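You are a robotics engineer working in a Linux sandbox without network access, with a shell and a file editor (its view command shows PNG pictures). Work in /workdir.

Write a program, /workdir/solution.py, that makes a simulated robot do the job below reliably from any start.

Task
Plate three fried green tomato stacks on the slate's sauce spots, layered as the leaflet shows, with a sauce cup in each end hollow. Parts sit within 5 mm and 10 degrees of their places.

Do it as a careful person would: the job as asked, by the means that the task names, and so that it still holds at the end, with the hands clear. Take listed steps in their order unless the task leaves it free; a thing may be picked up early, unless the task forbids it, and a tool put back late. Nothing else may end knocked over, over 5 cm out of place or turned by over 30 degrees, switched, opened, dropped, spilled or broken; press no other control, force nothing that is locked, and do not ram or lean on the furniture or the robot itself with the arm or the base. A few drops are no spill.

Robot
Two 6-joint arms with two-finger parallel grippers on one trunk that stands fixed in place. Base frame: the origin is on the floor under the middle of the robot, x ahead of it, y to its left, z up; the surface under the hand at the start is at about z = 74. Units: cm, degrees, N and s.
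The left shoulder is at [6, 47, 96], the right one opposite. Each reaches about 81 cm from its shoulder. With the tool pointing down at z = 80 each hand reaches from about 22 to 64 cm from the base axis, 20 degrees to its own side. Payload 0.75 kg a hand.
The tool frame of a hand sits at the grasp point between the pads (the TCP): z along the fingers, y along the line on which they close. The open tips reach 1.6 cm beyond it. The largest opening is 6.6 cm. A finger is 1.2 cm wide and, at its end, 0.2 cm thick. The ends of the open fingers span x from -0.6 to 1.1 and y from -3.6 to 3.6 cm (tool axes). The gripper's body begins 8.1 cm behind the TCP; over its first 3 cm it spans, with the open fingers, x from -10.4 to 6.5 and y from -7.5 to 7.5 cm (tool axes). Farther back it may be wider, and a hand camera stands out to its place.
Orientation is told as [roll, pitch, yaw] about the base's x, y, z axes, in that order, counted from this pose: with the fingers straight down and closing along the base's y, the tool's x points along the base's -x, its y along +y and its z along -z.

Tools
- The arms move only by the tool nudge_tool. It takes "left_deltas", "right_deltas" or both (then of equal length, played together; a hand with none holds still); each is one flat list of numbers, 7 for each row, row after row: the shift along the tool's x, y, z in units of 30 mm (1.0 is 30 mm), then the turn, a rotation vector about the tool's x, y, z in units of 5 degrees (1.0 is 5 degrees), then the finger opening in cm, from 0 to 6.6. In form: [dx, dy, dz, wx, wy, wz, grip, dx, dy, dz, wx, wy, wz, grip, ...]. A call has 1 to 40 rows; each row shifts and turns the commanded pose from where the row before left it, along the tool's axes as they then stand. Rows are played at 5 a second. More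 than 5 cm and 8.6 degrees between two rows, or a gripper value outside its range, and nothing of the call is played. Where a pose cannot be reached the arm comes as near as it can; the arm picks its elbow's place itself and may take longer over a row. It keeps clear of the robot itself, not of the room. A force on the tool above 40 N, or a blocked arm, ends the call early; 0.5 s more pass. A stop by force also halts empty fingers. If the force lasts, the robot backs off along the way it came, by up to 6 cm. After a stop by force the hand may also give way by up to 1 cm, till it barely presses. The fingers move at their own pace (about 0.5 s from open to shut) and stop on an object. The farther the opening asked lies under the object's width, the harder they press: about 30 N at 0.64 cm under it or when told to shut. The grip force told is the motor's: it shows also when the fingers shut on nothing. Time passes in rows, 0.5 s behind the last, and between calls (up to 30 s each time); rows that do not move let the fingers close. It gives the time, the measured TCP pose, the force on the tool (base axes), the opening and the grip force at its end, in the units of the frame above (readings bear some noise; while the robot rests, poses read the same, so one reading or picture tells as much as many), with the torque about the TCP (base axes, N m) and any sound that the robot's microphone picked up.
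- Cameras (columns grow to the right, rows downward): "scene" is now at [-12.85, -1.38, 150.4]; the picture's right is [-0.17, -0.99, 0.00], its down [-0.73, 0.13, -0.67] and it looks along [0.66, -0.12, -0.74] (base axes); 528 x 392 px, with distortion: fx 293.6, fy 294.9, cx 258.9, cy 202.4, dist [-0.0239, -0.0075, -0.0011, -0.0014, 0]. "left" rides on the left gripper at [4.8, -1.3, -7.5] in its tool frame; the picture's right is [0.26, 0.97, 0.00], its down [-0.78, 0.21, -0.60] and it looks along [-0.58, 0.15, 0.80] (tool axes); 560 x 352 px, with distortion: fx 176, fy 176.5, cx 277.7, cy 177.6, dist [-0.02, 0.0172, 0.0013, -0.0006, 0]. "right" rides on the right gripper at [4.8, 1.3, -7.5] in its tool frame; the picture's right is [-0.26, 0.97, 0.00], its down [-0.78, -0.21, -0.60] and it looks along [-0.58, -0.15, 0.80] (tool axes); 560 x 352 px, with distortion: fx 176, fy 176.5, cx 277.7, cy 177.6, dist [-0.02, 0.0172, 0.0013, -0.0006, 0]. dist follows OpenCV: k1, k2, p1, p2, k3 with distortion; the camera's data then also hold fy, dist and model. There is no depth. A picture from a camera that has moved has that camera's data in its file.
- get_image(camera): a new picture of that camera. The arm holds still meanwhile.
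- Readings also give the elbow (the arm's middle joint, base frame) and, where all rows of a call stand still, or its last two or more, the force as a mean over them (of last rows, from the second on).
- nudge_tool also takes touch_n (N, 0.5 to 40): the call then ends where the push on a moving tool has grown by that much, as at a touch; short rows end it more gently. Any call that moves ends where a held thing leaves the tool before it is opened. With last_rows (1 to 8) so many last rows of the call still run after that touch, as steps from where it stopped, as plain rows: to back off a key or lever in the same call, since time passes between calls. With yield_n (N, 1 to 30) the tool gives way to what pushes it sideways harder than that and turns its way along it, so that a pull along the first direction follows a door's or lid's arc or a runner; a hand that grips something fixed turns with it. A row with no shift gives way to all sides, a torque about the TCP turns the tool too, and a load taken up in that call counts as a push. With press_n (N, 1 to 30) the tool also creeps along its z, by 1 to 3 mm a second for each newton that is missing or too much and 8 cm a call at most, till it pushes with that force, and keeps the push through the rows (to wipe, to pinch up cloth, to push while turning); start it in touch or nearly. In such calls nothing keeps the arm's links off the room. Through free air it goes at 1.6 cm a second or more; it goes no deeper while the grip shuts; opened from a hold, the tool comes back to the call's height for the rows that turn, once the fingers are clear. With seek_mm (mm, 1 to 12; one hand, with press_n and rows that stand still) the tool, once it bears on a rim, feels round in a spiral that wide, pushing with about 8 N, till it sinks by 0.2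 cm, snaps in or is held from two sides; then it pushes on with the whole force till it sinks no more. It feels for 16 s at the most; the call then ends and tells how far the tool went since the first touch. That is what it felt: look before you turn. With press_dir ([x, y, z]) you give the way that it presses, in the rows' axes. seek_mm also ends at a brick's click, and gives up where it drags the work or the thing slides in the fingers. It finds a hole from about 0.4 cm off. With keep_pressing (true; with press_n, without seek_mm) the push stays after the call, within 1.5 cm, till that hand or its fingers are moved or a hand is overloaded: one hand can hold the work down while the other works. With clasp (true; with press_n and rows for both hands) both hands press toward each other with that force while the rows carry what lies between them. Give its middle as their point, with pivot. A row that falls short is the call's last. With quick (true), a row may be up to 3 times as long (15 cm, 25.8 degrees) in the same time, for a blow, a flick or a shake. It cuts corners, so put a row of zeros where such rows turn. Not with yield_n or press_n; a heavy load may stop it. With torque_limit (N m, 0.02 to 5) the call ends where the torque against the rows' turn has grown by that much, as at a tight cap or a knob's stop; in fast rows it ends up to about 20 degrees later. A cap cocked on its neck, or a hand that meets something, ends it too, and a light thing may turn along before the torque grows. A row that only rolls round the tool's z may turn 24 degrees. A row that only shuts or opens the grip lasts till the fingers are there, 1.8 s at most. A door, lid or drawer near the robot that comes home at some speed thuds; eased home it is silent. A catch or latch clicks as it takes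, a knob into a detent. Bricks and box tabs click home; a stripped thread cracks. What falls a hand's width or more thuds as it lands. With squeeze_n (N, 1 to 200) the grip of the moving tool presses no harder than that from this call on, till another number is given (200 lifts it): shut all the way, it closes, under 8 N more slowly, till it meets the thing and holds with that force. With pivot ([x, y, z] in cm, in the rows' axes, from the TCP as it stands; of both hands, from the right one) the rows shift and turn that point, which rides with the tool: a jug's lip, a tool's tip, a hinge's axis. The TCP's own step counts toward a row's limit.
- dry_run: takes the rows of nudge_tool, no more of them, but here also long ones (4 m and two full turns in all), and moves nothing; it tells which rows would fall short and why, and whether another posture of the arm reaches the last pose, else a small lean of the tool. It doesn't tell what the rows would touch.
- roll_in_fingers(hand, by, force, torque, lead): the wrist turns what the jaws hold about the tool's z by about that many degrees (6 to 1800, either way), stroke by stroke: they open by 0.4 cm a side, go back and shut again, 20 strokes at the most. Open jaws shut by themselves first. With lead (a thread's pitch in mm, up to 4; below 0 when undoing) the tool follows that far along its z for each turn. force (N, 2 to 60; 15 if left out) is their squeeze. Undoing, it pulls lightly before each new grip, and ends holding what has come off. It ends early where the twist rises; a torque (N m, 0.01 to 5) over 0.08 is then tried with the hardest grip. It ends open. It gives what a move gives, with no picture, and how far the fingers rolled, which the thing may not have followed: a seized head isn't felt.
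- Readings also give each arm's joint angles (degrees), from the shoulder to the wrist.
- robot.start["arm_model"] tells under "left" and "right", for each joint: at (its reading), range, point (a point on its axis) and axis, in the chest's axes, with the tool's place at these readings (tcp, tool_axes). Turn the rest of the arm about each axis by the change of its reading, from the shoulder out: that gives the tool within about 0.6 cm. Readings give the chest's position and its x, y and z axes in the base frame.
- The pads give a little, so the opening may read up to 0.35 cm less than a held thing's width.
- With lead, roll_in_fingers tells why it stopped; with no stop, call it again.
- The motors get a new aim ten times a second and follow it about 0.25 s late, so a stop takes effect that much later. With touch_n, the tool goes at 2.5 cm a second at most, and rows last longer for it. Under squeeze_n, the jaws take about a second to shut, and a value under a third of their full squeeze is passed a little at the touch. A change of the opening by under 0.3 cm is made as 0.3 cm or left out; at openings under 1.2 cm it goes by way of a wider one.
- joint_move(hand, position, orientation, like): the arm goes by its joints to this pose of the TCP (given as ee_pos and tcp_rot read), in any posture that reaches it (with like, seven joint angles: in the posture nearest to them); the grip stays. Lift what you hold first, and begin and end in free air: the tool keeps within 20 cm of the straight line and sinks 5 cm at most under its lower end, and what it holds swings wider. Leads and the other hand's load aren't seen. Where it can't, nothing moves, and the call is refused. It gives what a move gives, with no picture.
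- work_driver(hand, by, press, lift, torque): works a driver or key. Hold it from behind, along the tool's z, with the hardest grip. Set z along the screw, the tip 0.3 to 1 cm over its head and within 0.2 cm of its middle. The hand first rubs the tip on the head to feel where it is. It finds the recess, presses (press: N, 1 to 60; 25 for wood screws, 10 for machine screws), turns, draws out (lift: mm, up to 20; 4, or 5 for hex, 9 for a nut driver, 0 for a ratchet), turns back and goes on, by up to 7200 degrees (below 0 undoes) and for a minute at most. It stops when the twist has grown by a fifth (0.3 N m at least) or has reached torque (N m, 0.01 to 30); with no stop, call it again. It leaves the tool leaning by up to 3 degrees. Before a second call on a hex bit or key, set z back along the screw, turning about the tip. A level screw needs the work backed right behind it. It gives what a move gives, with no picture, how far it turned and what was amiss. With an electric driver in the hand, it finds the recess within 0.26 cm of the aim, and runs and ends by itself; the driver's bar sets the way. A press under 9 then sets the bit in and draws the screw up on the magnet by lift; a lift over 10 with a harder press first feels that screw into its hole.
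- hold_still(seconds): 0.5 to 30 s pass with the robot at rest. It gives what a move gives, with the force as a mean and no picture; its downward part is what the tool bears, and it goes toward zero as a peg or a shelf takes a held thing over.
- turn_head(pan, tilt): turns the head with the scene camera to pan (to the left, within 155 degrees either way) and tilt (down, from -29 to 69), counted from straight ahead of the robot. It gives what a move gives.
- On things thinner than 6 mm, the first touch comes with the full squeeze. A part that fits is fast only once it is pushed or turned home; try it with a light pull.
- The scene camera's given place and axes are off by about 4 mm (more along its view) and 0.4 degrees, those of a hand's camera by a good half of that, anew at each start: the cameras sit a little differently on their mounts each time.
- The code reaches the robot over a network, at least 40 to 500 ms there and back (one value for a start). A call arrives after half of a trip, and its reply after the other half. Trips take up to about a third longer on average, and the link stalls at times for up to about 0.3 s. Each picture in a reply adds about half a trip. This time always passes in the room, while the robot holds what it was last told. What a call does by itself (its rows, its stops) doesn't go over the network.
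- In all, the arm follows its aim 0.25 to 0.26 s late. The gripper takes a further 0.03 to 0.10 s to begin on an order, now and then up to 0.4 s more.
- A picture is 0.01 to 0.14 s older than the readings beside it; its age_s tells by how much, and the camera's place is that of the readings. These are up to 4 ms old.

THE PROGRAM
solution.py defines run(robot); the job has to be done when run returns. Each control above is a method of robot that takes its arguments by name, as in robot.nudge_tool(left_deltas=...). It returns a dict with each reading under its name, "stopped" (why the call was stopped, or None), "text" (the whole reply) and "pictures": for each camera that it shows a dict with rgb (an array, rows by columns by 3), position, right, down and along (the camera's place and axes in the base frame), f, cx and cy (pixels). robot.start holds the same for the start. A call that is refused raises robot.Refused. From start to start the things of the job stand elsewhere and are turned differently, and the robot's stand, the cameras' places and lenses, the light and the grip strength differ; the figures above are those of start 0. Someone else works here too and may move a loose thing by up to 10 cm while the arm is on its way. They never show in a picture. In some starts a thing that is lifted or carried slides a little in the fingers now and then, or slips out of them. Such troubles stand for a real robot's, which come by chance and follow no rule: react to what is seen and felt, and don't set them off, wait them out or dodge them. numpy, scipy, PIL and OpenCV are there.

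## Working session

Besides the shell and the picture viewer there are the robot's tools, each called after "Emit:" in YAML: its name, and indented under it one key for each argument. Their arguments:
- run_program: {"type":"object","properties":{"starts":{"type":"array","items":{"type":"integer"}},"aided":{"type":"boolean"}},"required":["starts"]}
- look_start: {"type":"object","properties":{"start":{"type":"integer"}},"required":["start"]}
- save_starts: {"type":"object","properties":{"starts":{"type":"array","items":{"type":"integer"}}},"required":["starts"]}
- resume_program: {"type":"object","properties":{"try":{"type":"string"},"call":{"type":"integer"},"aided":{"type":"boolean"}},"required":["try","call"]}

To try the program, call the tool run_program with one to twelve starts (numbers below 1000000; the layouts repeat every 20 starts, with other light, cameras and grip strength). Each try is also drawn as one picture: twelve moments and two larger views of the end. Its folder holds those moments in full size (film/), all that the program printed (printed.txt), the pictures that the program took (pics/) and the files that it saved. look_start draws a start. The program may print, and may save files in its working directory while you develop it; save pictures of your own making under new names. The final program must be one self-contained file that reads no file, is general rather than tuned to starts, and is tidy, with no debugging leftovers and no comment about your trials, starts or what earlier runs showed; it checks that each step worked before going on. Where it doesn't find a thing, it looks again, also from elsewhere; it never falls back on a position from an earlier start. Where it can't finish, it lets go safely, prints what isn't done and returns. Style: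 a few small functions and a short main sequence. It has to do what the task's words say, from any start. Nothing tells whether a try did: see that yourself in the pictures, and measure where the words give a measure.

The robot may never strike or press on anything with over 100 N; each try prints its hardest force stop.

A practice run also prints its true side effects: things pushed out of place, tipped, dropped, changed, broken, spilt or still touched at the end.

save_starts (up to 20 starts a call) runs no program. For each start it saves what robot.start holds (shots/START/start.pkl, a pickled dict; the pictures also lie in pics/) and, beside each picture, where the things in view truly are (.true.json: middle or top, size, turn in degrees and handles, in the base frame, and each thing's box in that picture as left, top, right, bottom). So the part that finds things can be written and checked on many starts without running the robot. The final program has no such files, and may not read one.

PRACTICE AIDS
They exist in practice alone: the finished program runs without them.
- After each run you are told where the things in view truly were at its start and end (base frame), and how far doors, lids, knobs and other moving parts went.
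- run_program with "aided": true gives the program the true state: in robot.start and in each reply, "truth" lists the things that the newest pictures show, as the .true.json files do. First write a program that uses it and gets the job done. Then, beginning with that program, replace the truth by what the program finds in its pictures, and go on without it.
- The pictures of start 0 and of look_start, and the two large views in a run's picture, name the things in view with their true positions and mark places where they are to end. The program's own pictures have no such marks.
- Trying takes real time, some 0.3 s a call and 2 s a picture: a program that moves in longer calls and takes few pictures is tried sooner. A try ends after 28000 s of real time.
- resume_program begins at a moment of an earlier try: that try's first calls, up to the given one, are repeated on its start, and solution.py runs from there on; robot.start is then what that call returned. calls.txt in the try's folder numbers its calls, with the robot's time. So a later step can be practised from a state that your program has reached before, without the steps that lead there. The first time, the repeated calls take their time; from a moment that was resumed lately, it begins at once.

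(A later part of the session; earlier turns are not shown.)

```bash
cd /workdir && cat runs/010*/dev.txt | cut -c1-260
```

```text
go [ 0.23  0.39 -0.23 -0.49  0.54  0.66] [-0.5 -0.5 -2.1] [52.8 47.3  0.  62.2 -0.1 45.8 -0.1]
hold [ 0.26  0.36 -0.05 -0.64  0.49  0.79] [-0.8 -1.1 -2.8] [52.8 47.4  0.  62.3 -0.1 45.8 -0.1]
hold [ 0.23  0.44 -0.03 -0.63  0.39  0.76] [-0.6 -1.2 -3.7] [52.8 47.4  0.  62.3 -0.1 45.7 -0.1]
hold [ 0.25  0.45  0.07 -0.64  0.38  0.78] [-1.  -1.5 -4.4] [52.8 47.4  0.  62.4 -0.1 45.7 -0.1]
zero [ 0.24  0.46  0.12 -0.63  0.32  0.77] [-1.  -1.6 -4.8] [52.8 47.4  0.  62.4 -0.1 45.7 -0.1]
zero [ 0.22  0.5   0.12 -0.62  0.29  0.74] [-0.8 -1.7 -5.1] [52.8 47.5  0.  62.4 -0.1 45.7 -0.1]
zero [ 0.21  0.57  0.03 -0.62  0.4   0.73] [-0.8 -1.8 -5.5] [52.8 47.5  0.  62.5 -0.2 45.7 -0.1]
zero [ 0.21  0.55  0.09 -0.62  0.36  0.74] [-0.9 -1.9 -5.6] [52.8 47.5  0.  62.5 -0.2 45.7 -0.1]
zero [ 0.21  0.55  0.14 -0.61  0.31  0.73] [-0.9 -2.  -5.9] [52.8 47.5  0.  62.5 -0.2 45.6 -0.1]
zero [ 0.18  0.54  0.23 -0.32  0.13  0.5 ] [-1.2 -1.6 -6.1] [52.7 47.5  0.  62.5  0.  45.5 -0.2]
zero [ 0.17  0.62  0.19 -0.31  0.19  0.48] [-1.2 -1.8 -6.8] [52.7 47.6  0.  62.6  0.1 45.5 -0.2]
zero [ 0.18  0.61  0.3  -0.38  0.09  0.63] [-1.3 -2.  -7.2] [52.7 47.6  0.  62.6  0.1 45.5 -0.2]
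zero8 [ 0.16  0.64  0.32 -0.36  0.15  0.6 ] [-1.3 -2.4 -7.7] [52.7 47.6  0.  62.7  0.1 45.4 -0.2]
zero8 [ 0.14  0.61  0.51 -0.35 -0.02  0.57] [-1.4 -2.8 -8.4] [52.7 47.6  0.  62.7  0.1 45.4 -0.2]
zero8 [ 0.13  0.64  0.52 -0.35  0.04  0.56] [-1.5 -3.1 -8.9] [52.7 47.7  0.  62.8  0.1 45.4 -0.2]
other [ 0.13  0.65  0.6  -0.35 -0.04  0.56] [-1.6 -3.2 -9.3] [52.7 47.7  0.  62.8  0.1 45.4 -0.2]
other [ 0.12  0.7   0.54 -0.34  0.06  0.55] [-1.6 -3.4 -9.7] [52.7 47.7  0.  62.8  0.1 45.4 -0.2]
other [ 0.11  0.72  0.59 -0.34 -0.01  0.54] [ -1.6  -3.5 -10.1] [52.7 47.7  0.  62.9  0.1 45.4 -0.2]
centre [-0.    1.5   0.27  0.24  0.11 -0.1 ] [ -2.   -3.5 -10.4] [52.7 47.7  0.  62.9  0.3 45.5 -0.3]
zero [-0.01  1.53  0.23  0.24  0.22 -0.1 ] [ -2.1  -3.7 -10.6] [52.7 47.7  0.  62.9  0.3 45.4 -0.3]
zero [-0.02  1.52  0.27  0.24  0.19 -0.11] [ -2.1  -3.8 -10.7] [52.7 47.7  0.  63.   0.3 45.4 -0.3]
zero [-0.02  1.52  0.24  0.25  0.22 -0.12] [ -2.   -3.8 -10.6] [52.6 47.7  0.  63.   0.3 45.4 -0.3]
zero [-0.03  1.45  0.42  0.25  0.02 -0.13] [ -2.   -3.9 -10.6] [52.6 47.7  0.  63.   0.3 45.4 -0.3]
zero [-0.04  1.45  0.39  0.26  0.04 -0.14] [ -1.9  -3.9 -10.5] [52.6 47.7  0.  63.   0.3 45.4 -0.3]
zero [-0.04  1.45  0.39  0.26  0.04 -0.14] [ -1.9  -3.9 -10.5] [52.6 47.7  0.  63.   0.3 45.4 -0.3]
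zero [-0.04  1.44  0.38  0.26  0.06 -0.14] [ -1.9  -3.9 -10.4] [52.6 47.7  0.  63.   0.3 45.4 -0.3]
zero [-0.05  1.46  0.36  0.26  0.07 -0.15] [ -1.8  -3.9 -10.4] [52.6 47.7  0.  63.   0.3 45.4 -0.3]
zero [-0.03  1.45  0.35  0.2   0.08 -0.  ] [ -1.8  -3.9 -10.3] [52.6 47.7  0.  63.   0.3 45.4 -0.3]
zero [-0.03  1.45  0.35  0.2   0.08 -0.  ] [ -1.8  -3.9 -10.3] [52.6 47.7  0.  63.   0.3 45.4 -0.3]
grip [-0.05  1.41  0.4   0.12 -0.13 -0.06] [-1.2 -3.7 -9.9] [52.6 47.7  0.  63.   0.2 45.2 -0.3]
grip [-0.05  1.39  0.44  0.27 -0.15 -0.16] [-1.5 -3.6 -9.9] [52.6 47.7  0.  63.   0.3 45.2 -0.3]
grip [-0.02  1.39  0.43 -0.12  0.16  0.05] [ -1.6  -4.7 -10.3] [52.6 47.7  0.  63.   0.  45.5 -0.2]
grip [-0.02  1.41  0.4  -0.34  0.17  0.11] [ -1.1  -5.  -10.3] [52.6 47.7  0.  63.  -0.2 45.5 -0.1]
grip [-0.04  1.37  0.45 -0.19  0.16 -0.02] [ -1.3  -5.  -10.2] [52.6 47.6  0.  63.  -0.2 45.5 -0.1]
grip [-0.02  1.41  0.33 -0.26  0.34  0.15] [ -1.4  -5.  -10.1] [52.6 47.6  0.  63.  -0.2 45.6 -0.1]
 taken
time_s: 55.7
left_ee_pos: [27.92, 54.95, 98.61]
left_tcp_rot: [-0.4, 1.0, 0.2]
left_contact_force: [2.6, 0.3, -1.2]
left_mean force: [1.16, 0.47, -0.4]
left_wrist_torque: [-0.05, -0.01, 0.04]
left_width: 6.6
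left_finger_force: 0.1
left_joint angles: [-20.0, -21.3, 0.0, 125.9, 0.0, 76.5, -19.8]
left_elbow: [0.99, 45.2, 126.1]
right_ee_pos: [43.87, 2.52, 83.02]
right_tcp_rot: [-0.2, -23.9, 52.8]
right_contact_force: [-1.7, -2.5, -1.1]
right_mean force: [-1.86, -2.42, -0.37]
right_wrist_torque: [0.09, -0.11, 0.0]
right_width: 6.6
right_finger_force: 0.0
right_joint angles: [52.6, 47.6, 0.0, 62.9, -0.2, 45.6, -0.1]
right_elbow: [21.91, -26.19, 111.8]
chest position: [0.01, -0.0, 96.01]
chest axes: [[1.0, 0.0, 0.0], [0.0, 1.0, 0.0], [0.0, 0.0, 1.0]]
head pan, tilt: [2.4, 51.5]
```

```bash
cd /workdir && ls -la . src && cat mk.sh && cat src/a_base.py src/b_view.py
```

```text
.:
total 1484
drwxr-xr-x  9 agent agent    4096 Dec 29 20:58 .
drwxr-xr-x 22 root  root     4096 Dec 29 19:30 ..
-rw-r--r--  1 agent agent     415 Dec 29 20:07 S.pkl
drwxr-xr-x  2 agent agent    4096 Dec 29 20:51 __pycache__
-rw-r--r--  1 agent agent     527 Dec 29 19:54 a1.py
-rw-r--r--  1 agent agent    1255 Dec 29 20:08 a2.py
-rw-r--r--  1 agent agent    3983 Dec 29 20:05 ana.py
-rw-r--r--  1 agent agent     808 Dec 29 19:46 common.py
-rw-r--r--  1 agent agent     189 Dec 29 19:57 dl.py
-rw-r--r--  1 agent agent     517 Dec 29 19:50 e1.py
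-rw-r--r--  1 agent agent    1623 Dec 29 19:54 e2.py
-rw-r--r--  1 agent agent    1042 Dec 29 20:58 e3.py
-rw-r--r--  1 agent agent    1496 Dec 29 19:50 exp_base.py
-rw-r--r--  1 agent agent    4413 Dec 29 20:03 fing.pkl
-rw-r--r--  1 agent agent    1406 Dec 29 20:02 fing.py
-rw-r--r--  1 agent agent    2441 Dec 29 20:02 fing2.py
-rw-r--r--  1 agent agent     980 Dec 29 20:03 fing3.py
-rw-r--r--  1 agent agent    2405 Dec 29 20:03 fing4.py
-rw-r--r--  1 agent agent    1907 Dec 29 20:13 hc.py
-rw-r--r--  1 agent agent     981 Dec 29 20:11 hs.py
-rw-r--r--  1 agent agent    1188 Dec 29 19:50 kin.py
-rw-r--r--  1 agent agent     491 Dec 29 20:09 lay.py
-rw-r--r--  1 agent agent     740 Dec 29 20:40 lib.py
-rwxr-xr-x  1 agent agent     165 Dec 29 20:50 mk.sh
-rw-r--r--  1 agent agent    1043 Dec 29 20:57 ov.py
drwxr-xr-x  2 agent agent    4096 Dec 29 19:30 pics
-rw-r--r--  1 agent agent     598 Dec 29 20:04 rect.py
drwxr-xr-x 14 agent agent    4096 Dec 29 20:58 runs
-rw-r--r--  1 agent agent     599 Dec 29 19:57 sheet.py
drwxr-xr-x 42 agent agent    4096 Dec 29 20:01 shots
-rw-r--r--  1 agent agent    2079 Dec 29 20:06 shp.py
-rw-r--r--  1 agent agent    4002 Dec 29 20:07 sl.py
-rw-r--r--  1 agent agent   33158 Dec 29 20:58 solution.py
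drwxr-xr-x  2 agent agent    4096 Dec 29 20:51 src
-rw-r--r--  1 agent agent 1304339 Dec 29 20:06 st.pkl
drwxr-xr-x  3 agent agent    4096 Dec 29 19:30 start0
-rw-r--r--  1 agent agent     419 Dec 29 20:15 t1.py
-rw-r--r--  1 agent agent    1640 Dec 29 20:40 t2.py
-rw-r--r--  1 agent agent    1273 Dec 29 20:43 t3.py
-rw-r--r--  1 agent agent    1068 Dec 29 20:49 t4.py
-rw-r--r--  1 agent agent     557 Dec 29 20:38 tr.py
drwxr-xr-x  2 agent agent    4096 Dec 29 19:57 v
-rw-r--r--  1 agent agent    5346 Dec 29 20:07 vis.py

src:
total 76
drwxr-xr-x 2 agent agent  4096 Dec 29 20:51 .
drwxr-xr-x 9 agent agent  4096 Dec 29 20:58 ..
-rw-r--r-- 1 agent agent  4214 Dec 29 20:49 a_base.py
-rw-r--r-- 1 agent agent 10133 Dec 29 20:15 b_view.py
-rw-r--r-- 1 agent agent  9503 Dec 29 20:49 c_table.py
-rw-r--r-- 1 agent agent  8266 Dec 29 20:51 d_arm.py
-rw-r--r-- 1 agent agent  5957 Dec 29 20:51 e_plan.py
-rw-r--r-- 1 agent agent  7924 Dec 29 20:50 f_work.py
-rw-r--r-- 1 agent agent  5364 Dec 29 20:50 z_dev.py
#!/bin/sh
cd /workdir; cat src/[a-y]_*.py > solution.py; [ "$1" = final ] || cat src/z_dev.py >> solution.py; python3 -m py_compile solution.py && wc -l solution.py
"""Plate three fried green tomato stacks and two sauce cups on the slate.

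The head camera maps the table; the hand cameras guide each grip and each placing by fitting the
known outlines of the parts and of the slate. Lengths are in cm, in the robot's base frame.
"""
from collections import namedtuple
from itertools import product

import cv2
import numpy as np
from scipy import ndimage
from scipy.spatial import cKDTree
from scipy.spatial.transform import Rotation

UP = np.array([0.0, 0.0, 1.0])
TABLE = 74.0

# ---------------------------------------------------------------- the things of the job

# foot: radius at the base. tips: how far over the base the fingertips grip. squeeze: N.
Kind = namedtuple("Kind", "name radius height foot tips squeeze colour")
FRIED = Kind("fried tomato", 2.77, 1.36, 2.71, 0.3, 4, "fried")
MOZZARELLA = Kind("mozzarella", 2.46, 1.1, 2.45, 0.25, 4, "white")
HAM = Kind("ham", 2.56, 1.1, 2.48, 0.25, 4, "ham")
TOMATO = Kind("red tomato", 2.67, 1.1, 2.59, 0.25, 4, "red")
PIMENTO = Kind("pimento cheese", 2.46, 1.08, 2.35, 0.25, 4, "orange")
PICKLE = Kind("pickle", 1.54, 1.0, 1.49, 0.22, 4, "pickle")
CHERRY = Kind("cherry tomato half", 1.45, 1.74, 1.45, 0.2, 3, "yellow")
PINK_CUP = Kind("pink sauce cup", 2.82, 3.3, 2.42, 1.4, 7, "pink")
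WHITE_CUP = Kind("white sauce cup", 2.82, 3.3, 2.42, 1.4, 7, "white")
CUPS = (PINK_CUP, WHITE_CUP)

# The leaflet's steps. Places are counted along the slate from its herb end: 0 and 4 are the
# hollows, 1 to 3 the sauce spots.
RECIPE = [
    {1: FRIED, 2: FRIED, 3: FRIED},
    {1: MOZZARELLA, 2: HAM, 3: MOZZARELLA},
    {1: TOMATO, 2: PIMENTO, 3: TOMATO},
    {1: FRIED, 2: FRIED, 3: FRIED},
    {1: PICKLE, 2: CHERRY, 3: PICKLE},
    {0: PINK_CUP, 4: WHITE_CUP},
]

# The slate, in its own frame: x along it, away from the herbs, z up from the table.
SLATE_HALF = np.array([22.0, 6.8])
SLATE_TOP = 1.5
PLACES = np.array([[-17.8, 0, 1.15], [-9.5, 0, 1.56], [0, 0, 1.56], [9.5, 0, 1.56], [17.8, 0, 1.15]])
HOLLOW_RADIUS = 2.6
HERBS = np.array([-16.5, -5.0, SLATE_TOP])
TRAY_FLOOR, TRAY_RIM = 0.37, 1.5

# Colours as logarithms of red/green, blue/green and green, each less that of the table's wood.
TINTS = {
    "wood": (0, 0, 0), "blue": (-0.58, 0.68, -0.23), "teal": (-0.69, 0.45, 0.26),
    "slate": (-0.29, 0.49, -0.62), "spot": (0.03, 0.1, 0.24), "herb": (-0.77, -0.11, -0.04),
    "fried": (0.03, -0.27, 0.01), "white": (-0.29, 0.42, 0.52), "ham": (0.13, 0.44, 0.08),
    "red": (0.8, 0.16, -0.7), "orange": (0.24, -0.25, 0.04), "pickle": (-0.36, -0.21, 0.25),
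    "yellow": (-0.1, -0.49, 0.28), "pink": (0.09, 0.22, 0.12),
}


class Setback(Exception):
    """A step did not work out; the job goes on from a fresh look at the table."""


# ---------------------------------------------------------------- geometry

class Pose(namedtuple("Pose", "p R")):
    """A position and a rotation matrix."""

    def __matmul__(self, other):
        return Pose(self.apply(other.p), self.R @ other.R)

    def apply(self, points):
        return points @ self.R.T + self.p

    def inverse(self):
        return Pose(-self.p @ self.R, self.R.T)

    def shifted(self, by):
        return Pose(self.p + by, self.R)


def norm(v):
    return np.linalg.norm(v, axis=-1)


def unit(v):
    return v / (norm(v)[..., None] + 1e-12)


def turn(vector):
    return Rotation.from_rotvec(vector).as_matrix()


def turn_vector(R):
    return Rotation.from_matrix(R).as_rotvec()


def about(axis, degrees):
    return turn(np.eye(3)[axis] * np.radians(degrees))


def swing(start, end):
    """The least rotation that takes one direction to another."""
    cross = np.cross(start, end)
    return turn(unit(cross) * np.arctan2(norm(cross), start @ end))


def upright(base):
    return Pose(np.array(base, float), np.eye(3))


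def circle(count):
    angle = np.linspace(0, 2 * np.pi, count, endpoint=False)
    return np.c_[np.cos(angle), np.sin(angle), np.zeros(count)]


def lattice(spans, step):
    """All points of a grid that reaches so far to either side along each axis."""
    ticks = [np.arange(-round(span / step), round(span / step) + 1) * step for span in spans]
    return np.stack(np.meshgrid(*ticks), -1).reshape(-1, len(spans))


# ---------------------------------------------------------------- outlines in pictures

def sample(image, pixels):
    flat = pixels.reshape(-1, 2).astype(np.float32)
    padded = np.resize(flat, (len(flat) // 1024 + 1, 1024, 2))
    values = cv2.remap(image, padded, None, cv2.INTER_LINEAR, borderMode=cv2.BORDER_REPLICATE)
    return values.reshape(-1, *image.shape[2:])[:len(flat)].reshape(pixels.shape[:-1] + image.shape[2:])


def camera_pose(picture):
    axes = np.array([picture["right"], picture["down"], picture["along"]], float).T
    return Pose(np.array(picture["position"], float), Rotation.from_matrix(axes).as_matrix())


class View:
    """A picture, the pose of its camera, and a mask of the pixels that may be used."""

    def __init__(self, picture, camera):
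        self.picture, self.camera = picture, camera
        self.rgb = np.asarray(picture["rgb"], np.float32)
        self.lab = cv2.cvtColor(self.rgb / 255, cv2.COLOR_RGB2Lab)
        self.clear = np.pad(np.ones(np.array(self.rgb.shape[:2]) - 8, np.float32), 4)
        self.slopes = {}

    def project(self, points):
        lens, local = self.picture, self.camera.inverse().apply(points)
        x, y = np.moveaxis(local[..., :2] / np.maximum(local[..., 2:], 0.1), -1, 0)
        k1, k2, p1, p2, k3 = lens["dist"]
        r = np.minimum(x * x + y * y, 4)
        radial = 1 + r * (k1 + r * (k2 + r * k3))
        return np.stack([lens["cx"] + lens["f"] * (x * radial + 2 * p1 * x * y + p2 * (r + 2 * x * x)),
                         lens["cy"] + lens["fy"] * (y * radial + p1 * (r + 2 * y * y) + 2 * p2 * x * y)], -1)

    def cover(self, points):
        """Take the convex body with these corners out of the usable pixels."""
        hull = cv2.convexHull(np.int32(np.clip(self.project(points), -3000, 3000).round()))
        cv2.fillConvexPoly(self.clear, hull, 0)
        cv2.polylines(self.clear, [hull], True, 0, 7)

    def normals(self, points, tangents):
        pixels = self.project(points)
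        along = unit(self.project(points + 0.01 * tangents) - pixels)
        return pixels, along[:, ::-1] * [1, -1]

    def slope(self, pixels, normals, blur):
        """The change of colour per pixel along the normals."""
        if blur not in self.slopes:
            soft = cv2.GaussianBlur(self.lab, (0, 0), blur)
            self.slopes[blur] = [cv2.Sobel(soft, cv2.CV_32F, x, 1 - x, ksize=1) / 2 for x in (1, 0)]
        across, down = self.slopes[blur]
        return sample(across, pixels) * normals[..., :1] + sample(down, pixels) * normals[..., 1:]

    def contrast(self, points, tangents, shifts, blur):
        """For each shift, how well the shifted outline lies on edges of the picture (0 to 1)."""
        normals = self.normals(points, tangents)[1]
        pixels = self.project(points + shifts[:, None])
        edge, clear = norm(self.slope(pixels, normals, blur)) * blur, sample(self.clear, pixels)
        least = 0.8 * clear.sum(1).max() + 1
        return (edge / (edge + 3) * clear).sum(1) / np.maximum(clear.sum(1), least)

    def edges(self, points, tangents, reach):
        """For each point: pixels to the edge beside it, its strength, pixels per cm of a shift."""
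        pixels, normals = self.normals(points, tangents)
        steps = np.arange(-reach - 0.5, reach + 0.6, 0.5)
        rays, side = pixels[:, None] + normals[:, None] * steps[:, None], normals[:, None, ::-1] * [1, -1]
        edge = norm(sum(self.slope(rays + k * side, normals[:, None], 0.8) for k in range(-2, 3)) / 5)
        peaks = edge[:, 1:-1] * (edge[:, 1:-1] >= edge[:, 2:]) * (edge[:, 1:-1] > edge[:, :-2])
        best = (peaks * np.exp(-0.5 * (steps[1:-1] / reach) ** 2)).argmax(1) + 1
        before, top, after = (edge[np.arange(len(best)), best + k] for k in (-1, 0, 1))
        found = peaks.max(1) > 0
        miss = steps[best] + found * 0.25 * (before - after) / np.minimum(before - 2 * top + after, -1e-6)
        usable = found * (sample(self.clear, pixels + normals * miss[:, None]) > 0.99)
        gain = [((self.project(points + 1e-3 * e) - pixels) * normals).sum(1) / 1e-3 for e in np.eye(3)]
        return miss, usable * np.clip((top - 0.7) / 4, 0, 1), np.stack(gain, 1)


def posed_outline(view, shape, pose):
    points, tangents, weights = shape(pose.inverse().apply(view.camera.p))
    return pose.apply(points), tangents @ pose.R.T, weights


def search(view, shape, pose, shifts, blur):
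    """The best of these shifts for a shape, and its score."""
    points, tangents, weights = posed_outline(view, shape, pose)
    scores = view.contrast(points[weights > 0.5], tangents[weights > 0.5], shifts, blur)
    return shifts[scores.argmax()], scores.max()


def fit(view, shape, guess, pivot, spread, reaches, start=(0, 0, 0, 0, 0, 0)):
    """Shift and turn a shape about a pivot till its outline lies on the picture's edges.

    spread tells how far the guess may be off: three shifts in cm, three turns in degrees.
    Returns the pose and the share of the visible outline that the picture bears out.
    """
    stiffness = 1 / np.r_[spread[:3], np.radians(spread[3:])] ** 2
    change = np.array(start, float)
    for reach in reaches:
        pose = Pose(pivot + change[:3], turn(change[3:])) @ guess.shifted(-pivot)
        points, tangents, weights = posed_outline(view, shape, pose)
        miss, strength, gain = view.edges(points, tangents, reach)
        trust = 0.4 * weights * strength / (1 + (miss / (0.35 * reach)) ** 2)
        J = np.c_[gain, np.cross(points - pivot - change[:3], gain)]
        change += np.linalg.solve(J.T * trust @ J + np.diag(stiffness), J.T @ (trust * miss) - stiffness * change)
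    visible = weights * sample(view.clear, view.project(points))
    support = visible @ (np.minimum(3 * strength, 1) * (abs(miss) < 1.2)) / max(visible.sum(), 15)
    return Pose(pivot + change[:3], turn(change[3:])) @ guess.shifted(-pivot), support


def part_shape(kind):
    """A round part's outline as seen from an eye: points, tangents and weights in its own frame."""
    out = circle(48)
    tangents = np.cross(UP, out)

    def outline(eye):
        rounding = kind.radius if kind is CHERRY else 0
        rim = out * (kind.radius - rounding) + UP * (kind.height - rounding)
        sight, foot = eye - rim, out * kind.foot + 0.05 * UP
        facing = (sight * out).sum(1) / sight[:, 2]
        if rounding:
            dome = rim + rounding * unit(out - UP * facing[:, None])
            return np.where(facing[:, None] > 0, foot, dome), tangents, np.ones(len(out))
        low = (facing > 0.15 + (kind.radius - kind.foot) / kind.height) & (kind not in CUPS)
        return np.vstack([rim, foot[low]]), np.vstack([tangents, tangents[low]]), np.ones(len(out) + low.sum())
    return outline


def part_corners(kind):
    ring = circle(24) * (kind.radius + 0.1)
    return np.vstack([ring, ring + UP * kind.height])


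def slate_shape(tops):
    """The slate's sides, hollows and sauce spots, less what piles of these heights hide."""
    out, angle = circle(60), np.linspace(0, 2 * np.pi, 60, endpoint=False)
    spot = out * (3.71 + 0.143 * np.cos(4 * angle) - 0.072 * np.cos(10 * angle))[:, None]
    spot_tangents = unit(np.roll(spot, -1, 0) - np.roll(spot, 1, 0))

    def outline(eye):
        lines = [(spot + PLACES[k], spot_tangents, 1) for k in (1, 2, 3)]
        lines += [(out[::2] * HOLLOW_RADIUS + [PLACES[k, 0], 0, SLATE_TOP], np.cross(UP, out[::2]), 0.3) for k in (0, 4)]
        for axis, sign in product((0, 1), (1, -1)):
            along, across = np.eye(3)[axis], np.eye(3)[1 - axis] * sign
            steps = np.arange(0.6 - SLATE_HALF[axis], SLATE_HALF[axis] - 0.5, 0.8)[:, None]
            side, tangents = steps * along + across * SLATE_HALF[1 - axis], np.tile(along, (len(steps), 1))
            faces_eye = eye @ across > SLATE_HALF[1 - axis] + 2
            lines += [(side + UP * SLATE_TOP, tangents, 0.2 if faces_eye else 1), (side, tangents, 1.0 * faces_eye)]
        points, tangents = (np.vstack([line[k] for line in lines]) for k in (0, 1))
        weights = np.concatenate([np.full(len(line[0]), float(line[2])) for line in lines])
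        sight = (eye - points)[:, :2] / (eye - points)[:, 2:]
        for place, top in zip(PLACES, tops):
            if top > place[2]:
                gap = (place - points)[:, :2]
                rise = np.clip((gap * sight).sum(1) / (sight * sight).sum(1), 0, top + 0.2 - points[:, 2])
                weights[norm(gap - rise[:, None] * sight) < 3.15] = 0
        weights[norm((points - HERBS) / [5.5, 2.2, 9]) < 1] *= 0.3
        return points, tangents, weights
    return outline


# Edges of the finger at +y as (x, distance outward from the opening, z) in the tool frame,
# each with the number of points taken on it.
FINGER_EDGES = [((0.90, 0.41, 1.22), (1.64, 1.91, -2.36), 14), ((0.67, 0.01, 1.63), (0.22, 0.0, 1.60), 4),
                ((-0.41, 0.07, 0.85), (-2.19, 0.56, -4.14), 16), ((1.50, 0.78, -5.55), (0.42, 0.76, -5.57), 6)]
FINGER_CORNERS = np.array([[-0.05, 0, 1.6], [0.9, 0, 1.6], [0.8, 0.2, 1.7], [1.75, 2.15, -2.9], [2.6, 0.6, -5.2],
                           [2.6, 2.6, -5.2], [-2.6, 0.6, -5.3], [-2.6, 2.6, -5.3], [2.0, 0.7, -5.8]])


def both_fingers(points, opening):
    return [(points + [0, opening / 2, 0]) * [1, side, 1] for side in (1, -1)]


def finger_shape(opening):
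    line = np.vstack([np.linspace(*edge) for edge in FINGER_EDGES])
    way = np.vstack([np.tile(np.subtract(end, start), (count, 1)) for start, end, count in FINGER_EDGES])
    points, tangents = np.vstack(both_fingers(line, opening)), unit(np.vstack(both_fingers(way, 0)))
    return lambda eye: (points, tangents, np.ones(len(points)))


def fit_mount(picture, mount, opening):
    """The hand camera's true pose in the tool frame, from where it sees the fingers."""
    view, shape, tool = View(picture, mount), finger_shape(opening), upright([0, 0, 0])
    shift = search(view, shape, tool, lattice((0.8, 0.8, 0.8), 0.08), 1.5)[0]
    tool, support = fit(view, shape, tool, mount.p, (0.3, 0.3, 0.3, 0.2, 0.2, 0.2), (4, 3, 2, 2), np.r_[shift, 0, 0, 0])
    return tool.inverse() @ mount, support
```

```bash
cd /workdir && cat src/c_table.py src/d_arm.py
```

```text
# ---------------------------------------------------------------- the map of the table

CELL = 0.4
GRID = np.stack(np.meshgrid(np.arange(20, 76, CELL), np.arange(-78, 76, CELL), [0.0], indexing="ij"), -1)[:, :, 0]
Part = namedtuple("Part", "kind pose")


def cell_of(point):
    index = np.round((point[..., :2] - GRID[0, 0, :2]) / CELL).astype(int)
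    return tuple(np.moveaxis(np.clip(index, 0, np.array(GRID.shape[:2]) - 1), -1, 0))


def from_above(view, image, z):
    return sample(image, view.project(GRID + z * UP))


def tint(rgb):
    red, green, blue = np.moveaxis(np.log(rgb + 1), -1, 0)
    return np.stack([red - green, blue - green, green], -1)


def wood_colour(rgb):
    """The colour of the table's wood, which most of these pixels show."""
    rgb = rgb[(rgb[..., 0] > rgb[..., 1]) & (rgb[..., 1] > 1.1 * rgb[..., 2])]
    wood = np.median(rgb, 0)
    for _ in range(3):
        wood = np.median(rgb[norm((tint(rgb) - tint(wood)) * [1, 1, 0.4]) < 0.15], 0)
    return wood


def colour_shares(rgb, wood):
    """For each colour of TINTS, how well each pixel matches it, compared with its best match."""
    seen, odds = tint(rgb), {}
    for name, (red, blue, level) in TINTS.items():
        colour = wood * np.exp(level + np.array([red, 0, blue]))
        glare = max(colour.max() - 240, 0) / 380
        expected = tint(np.minimum(colour + glare * np.maximum(255 - colour, 0), 250))
        width = np.array([0.07, 0.09, 0.22]) * (2.2 if name == "red" else 1)
        odds[name] = (1 + (((seen - expected) / width) ** 2).sum(-1) / 8) ** -5.5
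    best = np.max(list(odds.values()), 0) + 1e-4
    return {name: np.float32(odd / best) for name, odd in odds.items()}


def blob_scores(share, gap, inner=0.0):
    """How much more of a colour lies within an outline than round it; gap is the distance beyond it."""
    inside, around = gap < -inner, (gap > 0.4) & (gap < 1.4)
    kernel = np.float32(inside / inside.sum() - around / around.sum())
    return cv2.filter2D(share, -1, kernel, borderType=cv2.BORDER_REPLICATE)


def kernel_points(reach):
    ticks = np.arange(-round(reach / CELL), round(reach / CELL) + 1) * CELL
    return np.stack(np.meshgrid(ticks, ticks, [0.0], indexing="ij"), -1)[:, :, 0]


def slate_gap(points):
    """How far points in the slate's frame lie beyond its outline."""
    return (abs(points[..., :2]) - SLATE_HALF).max(-1)


def filled(corners):
    return cv2.fillConvexPoly(np.zeros(GRID.shape[:2], np.uint8), np.int32(np.round(corners)), 1) > 0


def distance_from(points):
    """For each cell of the map, how far the nearest of these points is."""
    elsewhere = np.ones(GRID.shape[:2], bool)
    elsewhere[cell_of(np.array(points))] = False
    return CELL * ndimage.distance_transform_edt(elsewhere)


def big_patches(mask, area):
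    labels, count = ndimage.label(mask)
    return [labels == k for k in range(1, count + 1) if (labels == k).sum() * CELL ** 2 > area]


class Table:
    """What lies where: the slate and its piles, the loose parts, and the height of all the rest."""

    def __init__(self, robot):
        self.robot = robot
        self.slate = None
        self.piles = [[] for _ in PLACES]
        self.loose = []
        self.last_seen = {}
        self.relays = []

    def tops(self):
        return PLACES[:, 2] + [sum(kind.height for kind in pile) for pile in self.piles]

    def seat(self, place):
        """Where the next part's base belongs at a place of the slate."""
        return upright(self.slate.apply(np.r_[PLACES[place, :2], self.tops()[place]]))

    def missing(self):
        return [(place, kind) for layer, step in enumerate(RECIPE) for place, kind in step.items()
                if len(self.piles[place]) < sum(place in earlier for earlier in RECIPE[:layer + 1])]

    def look(self):
        picture = self.robot.get_image(camera="scene")["pictures"]["scene"]
        view = View(picture, camera_pose(picture))
        top = from_above(view, view.rgb, TABLE)
        wood = wood_colour(top[15:100, 50:-50])
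        shares = colour_shares(view.rgb, wood)
        self.find_slate(view, shares)
        self.map_floors(view, shares)
        self.map_surroundings(tint(top) - tint(wood))
        self.find_parts(view, shares)

    def find_slate(self, view, shares):
        dark, points = from_above(view, shares["slate"], TABLE + 1), kernel_points(25)
        scores = np.array([blob_scores(dark, slate_gap(points @ about(2, yaw)), 0.3) for yaw in range(0, 180, 4)])
        herbs_near = ndimage.maximum_filter(cv2.blur(from_above(view, shares["herb"], TABLE + 2), (5, 5)), round(42 / CELL))
        step, row, column = np.unravel_index(np.argmax(scores + 0.3 * herbs_near), scores.shape)
        slate = Pose(GRID[row, column] + TABLE * UP, about(2, 4 * step))
        herbs = [sample(shares["herb"], view.project(slate.apply(HERBS * [end, end, 1] + lattice((4, 1, 0), 0.5)))).mean()
                 for end in (1, -1)]
        slate = slate @ Pose(np.zeros(3), about(2, 180 * np.argmax(herbs)))
        slate, support = fit(view, slate_shape(self.tops()), slate, slate.p, (1, 1, 1e-3, 1e-3, 1e-3, 3), (5, 4, 3, 2, 2))
        if scores.max() < 0.3 or support < 0.4:
            raise Setback("the slate is not in sight")
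        if self.slate is None or norm(slate.apply(PLACES) - self.slate.apply(PLACES)).max() > 0.6:
            self.slate = slate

    def map_floors(self, view, shares):
        """The height of the table, the trays and the slate, without and with the trays' rims."""
        self.floor, rims = np.full(GRID.shape[:2], TABLE), np.zeros(GRID.shape[:2], bool)
        for colour in ("blue", "teal"):
            mask = from_above(view, shares[colour], TABLE + 1) > 0.7
            for patch in big_patches(ndimage.binary_closing(mask), 100):
                tray = filled(cv2.boxPoints(cv2.minAreaRect(np.float32(np.argwhere(patch)[:, ::-1]))))
                self.floor[tray] = TABLE + TRAY_FLOOR
                rims |= tray & ~ndimage.binary_erosion(tray, iterations=2)
                for kind in {kind for _, kind in self.missing() if (kind in (FRIED, *CUPS)) == (colour == "blue")}:
                    self.last_seen.setdefault(kind, GRID[tray])
        self.floor[slate_gap(self.slate.inverse().apply(GRID)) < 0] = TABLE + SLATE_TOP
        self.relief = np.where(rims, TABLE + TRAY_RIM, self.floor)

    def map_surroundings(self, tints):
        """Mark the bare wood; give heights to what else stands about, such as the leaning leaflet."""
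        self.bare = (tints[..., 0] - tints[..., 1] > -0.36) & (tints[..., 2] > -0.6) & (self.floor == TABLE)
        other = ~self.bare & ~ndimage.binary_dilation(self.floor > TABLE, iterations=3)
        behind = (GRID[..., 0] > self.slate.p[0] + 16) & (abs(GRID[..., 1] - self.slate.p[1]) < 15)
        for patch in big_patches(ndimage.binary_opening(other, iterations=3), 60):
            if (patch & behind).any():
                patch = filled(cv2.convexHull(np.int32(np.argwhere(patch)[:, ::-1])))
                self.relief[patch] = TABLE + 3 * CELL * np.cumsum(patch, 0)[patch]
            else:
                self.relief[patch] = TABLE + 1.5
            self.bare &= ~patch

    def find_parts(self, view, shares):
        """Find the parts still to be placed by colour and size, rather near where they last were."""
        for place, top in zip(PLACES, self.tops()):
            if top > place[2]:
                view.cover(self.slate.apply(place + np.vstack([2.2 * circle(16) + z * UP for z in (0, top - place[2])])))
        wanted, self.loose = [kind for _, kind in self.missing()], []
        for kind in sorted(set(wanted), key=lambda kind: (-kind.radius, kind.name)):
            z = TABLE + TRAY_FLOOR + kind.height * (0.6 if kind is CHERRY else 0.9)
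            gap = norm(kernel_points(kind.radius + 1.6)) - kind.radius
            scores = blob_scores(from_above(view, shares[kind.colour] * view.clear, z), gap, 0.2) * (self.relief < TABLE + 2)
            remote = distance_from(self.last_seen.get(kind, [self.slate.p]))
            for _ in range(wanted.count(kind)):
                for other in self.loose:
                    scores[norm((GRID - other.pose.p)[..., :2]) < 0.75 * (kind.radius + other.kind.radius)] = 0
                cell = np.unravel_index(np.argmax(scores - 0.015 * remote - 9 * (scores < 0.25)), scores.shape)
                if scores[cell] >= 0.25:
                    sight = GRID[cell] + z * UP - view.camera.p
                    base = GRID[cell] + self.floor[cell] * UP + (self.floor[cell] - TABLE - TRAY_FLOOR) * sight * [1, 1, 0] / sight[2]
                    shift = search(view, part_shape(kind), upright(base), lattice((0.6, 0.6, 0), 0.1), 0.8)[0]
                    self.loose.append(Part(kind, upright(base + shift)))
            found = [part.pose.p for part in self.loose if part.kind is kind]
            if len(found) == wanted.count(kind):
                self.last_seen[kind] = found

    def heights(self, without=None):
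        """The height of everything on the table but one loose part."""
        heights = self.relief.copy()
        columns = [(part.pose.p, part.kind.radius, part.kind.height) for part in self.loose if part is not without]
        columns += [(self.seat(place).p, 2.8, 0) for place, pile in enumerate(self.piles) if pile]
        for base, radius, height in columns:
            under = norm((GRID - base)[..., :2]) < radius
            heights[under] = np.maximum(heights[under], base[2] + height)
        return heights


# ---------------------------------------------------------------- the arms

UPPER_ARM, FOREARM, HAND = 30.594, 30.0, 19.97
REACH = 57.5
FINGERS_DOWN = np.diag([-1.0, 1.0, -1.0])
FLANGE = np.array([[0, 0, 1.0], [0, 1, 0], [-1, 0, 0]])
WIDEST = 6.6


def attitude(yaw, lean):
    """The fingers point down and lean forward, toward yaw; they close along a level line."""
    return about(2, yaw) @ about(1, -lean) @ FINGERS_DOWN


def between(start, end, step, degrees=7.5):
    """Even steps from one pose to another, the first left out."""
    spin = turn_vector(end.R @ start.R.T)
    count = int(max(norm(end.p - start.p) / step, np.degrees(norm(spin)) / degrees)) + 1
    return [Pose(start.p + t * (end.p - start.p), turn(t * spin) @ start.R) for t in np.arange(1, count + 1) / count]


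class Arm:
    """One arm, steered joint by joint so that the joints' friction can be allowed for.

    The hand's true pose is its reading plus an offset and a twist, which the hand camera finds.
    """

    def __init__(self, robot, name):
        self.robot, self.name, self.side = robot, name, 1 if name == "left" else -1
        self.shoulder = np.array([6, 47.0 * self.side, 96])
        self.offset, self.twist = np.zeros(3), np.eye(3)
        # Degrees by which each joint rests beyond its command, after turning back and after turning forward.
        self.lag = np.array([[0.17, 2.7, 0.8, 0.25, 0.4, 0.35], [-0.13, 0.2, -0.2, -0.25, -0.4, -0.35]])
        self.grip, self.load, self.command, self.mount = WIDEST, None, None, None
        self.calibrated = False
        self.note(robot.start)
        self.told_mount = self.reading.inverse() @ camera_pose(robot.start["pictures"][name])

    def note(self, reply):
        R = Rotation.from_euler("xyz", reply[self.name + "_tcp_rot"], degrees=True).as_matrix()
        self.reading = Pose(np.array(reply[self.name + "_ee_pos"], float), R @ FINGERS_DOWN)
        self.opening, self.posture = reply[self.name + "_width"], reply[self.name + "_joint angles"]

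    @property
    def pose(self):
        return Pose(self.reading.p + self.offset, self.reading.R @ self.twist)

    def correct(self, pose):
        self.offset, self.twist = pose.p - self.reading.p, self.reading.R.T @ pose.R

    def solve(self, pose):
        """The joint angles for a true pose of the hand, and the wrist's distance from the shoulder."""
        R = pose.R @ self.twist.T
        wrist = pose.p - self.offset - HAND * R[:, 2] - self.shoulder
        span = norm(wrist)
        bend = np.arccos(np.clip((span ** 2 - UPPER_ARM ** 2 - FOREARM ** 2) / (2 * UPPER_ARM * FOREARM), -1, 1))
        waist = np.arctan2(wrist[1], wrist[0])
        lift = -np.arcsin(wrist[2] / span) - np.arctan2(FOREARM * np.sin(bend), UPPER_ARM + FOREARM * np.cos(bend))
        M = Rotation.from_euler("ZY", [waist, lift + bend]).as_matrix().T @ R @ FLANGE.T
        return np.degrees([waist, lift, bend, np.arctan2(M[1, 0], -M[2, 0]), np.arccos(np.clip(M[0, 0], -1, 1)),
                           np.arctan2(M[0, 1], M[0, 2])]), span

    def tool(self, angles):
        """The pose that is read at these joint angles."""
        upper = about(2, angles[0]) @ about(1, angles[1])
        fore = upper @ about(1, angles[2])
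        hand = fore @ Rotation.from_euler("XYX", angles[3:], degrees=True).as_matrix()
        return Pose(self.shoulder + UPPER_ARM * upper[:, 0] + FOREARM * fore[:, 0] + HAND * hand[:, 0], hand @ FLANGE)

    def strain(self, pose):
        """A cost for a pose: it grows toward full stretch and toward a straight or rolled wrist."""
        angles, span = self.solve(pose)
        awkward = (angles[3] / 70) ** 2 + (angles[5] / 130) ** 4 + (max(35 - angles[4], 0) / 12) ** 2
        return awkward + max(span - REACH + 1, 0) ** 2 if span < REACH + 1.5 else np.inf

    def jump(self, pose):
        """Go to a pose by the joints, after which the commanded pose is known again."""
        self.command = self.solve(pose)[0]
        aim = self.tool(self.command)
        angles = Rotation.from_matrix(aim.R @ FINGERS_DOWN).as_euler("xyz", degrees=True)
        self.note(self.robot.joint_move(hand=self.name, position=aim.p.tolist(), orientation=angles.tolist(),
                                        like=list(self.posture)))

    def play(self, commands, **options):
        """Run through these joint commands and come to rest."""
        rows, at = [], self.tool(self.command)
        for command in [*commands, commands[-1]]:
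            for pose in between(at, self.tool(command), 4.8, 8.4):
                step, at = at.inverse() @ pose, pose
                rows.append([*step.p / 3, *np.degrees(turn_vector(step.R)) / 5, self.grip])
        self.command = commands[-1]
        for first in range(0, len(rows), 40):
            reply = self.robot.nudge_tool(**{self.name + "_deltas": np.ravel(rows[first:first + 40]).tolist()}, **options)
            self.note(reply)
            if reply["stopped"]:
                self.jump(self.pose.shifted(3 * UP))
                raise Setback(f"the {self.name} arm was stopped: {reply['stopped']}")

    def drive(self, targets):
        """Take the joints through these angles, each command leading by the joint's lag."""
        angles, commands = self.solve(self.pose)[0], [self.command]
        way, run_up = np.zeros(6, int), np.zeros(6)
        for target in targets:
            moving = abs(target - angles) > 0.05
            forward = np.where(moving, target > angles, way).astype(int)
            run_up = run_up * (forward == way) + moving * abs(target - angles)
            commands.append(np.where(moving, target - self.lag[forward, range(6)], commands[-1]))
            way, angles = forward, np.where(moving, target, angles)
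        self.play(commands[1:])
        surprise = self.solve(self.pose)[0] - self.command - self.lag[way, range(6)]
        self.lag[way, range(6)] += 0.2 * (run_up > 0.5) * np.clip(surprise, -0.6, 0.6)

    def follow(self, poses):
        self.drive([self.solve(pose)[0] for pose in poses])

    def go(self, pose, step=1.2):
        self.follow(between(self.pose, pose, step))

    def trim(self, goal, point, across, below, above):
        """Bring a point of the tool to where the goal pose has it, with the few joints that do it best."""
        weights = np.array([1, 1, 1, 3, 3, 1])
        for attempt in range(8):
            miss = goal.apply(point) - self.pose.apply(point)
            if norm(miss[:2]) < across * (1 + 0.15 * attempt) and -above < miss[2] < below:
                return True
            miss = np.r_[miss, turn_vector(goal.R @ self.pose.R.T)] * weights
            angles = self.solve(self.pose)[0]
            at, moved = self.tool(angles), [self.tool(angles + 0.1 * e) for e in np.eye(6)]
            J = 10 * (weights * [np.r_[m.apply(point) - at.apply(point), turn_vector(m.R @ at.R.T)] for m in moved]).T
            options = []
            for used in map(np.array, product((0, 1), repeat=6)):
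                turns = np.linalg.lstsq(J * used, miss, rcond=None)[0] * used
                scatter = used * np.where(turns < 0, [0.2, 0.6, 0.25, 0.2, 0.2, 0.2], 0.2)
                options.append((norm(J @ turns - miss) ** 2 + (norm(J[:3].T) ** 2) @ scatter ** 2 + 9 * (not used.any()), turns))
            self.drive([angles + min(options, key=lambda option: option[0])[1]])
        return False

    def set_grip(self, opening, **options):
        self.grip = float(min(opening, WIDEST))
        self.play([self.command], **options)

    def look(self):
        """A picture from the hand camera, placed by the hand's true pose, with the fingers masked."""
        picture = self.robot.get_image(camera=self.name)["pictures"][self.name]
        self.reading = camera_pose(picture) @ self.told_mount.inverse()
        if self.mount is None:
            mount, support = fit_mount(picture, self.told_mount, self.opening)
            if support < 0.7:
                raise Setback(f"the {self.name} camera does not show its fingers clearly")
            self.mount = mount
        view = View(picture, self.pose @ self.mount)
        for corners in both_fingers(np.vstack([FINGER_CORNERS, [[3, 9, -6], [-9, 9, -7]]]), self.opening):
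            view.cover(self.pose.apply(corners))
        return view
```

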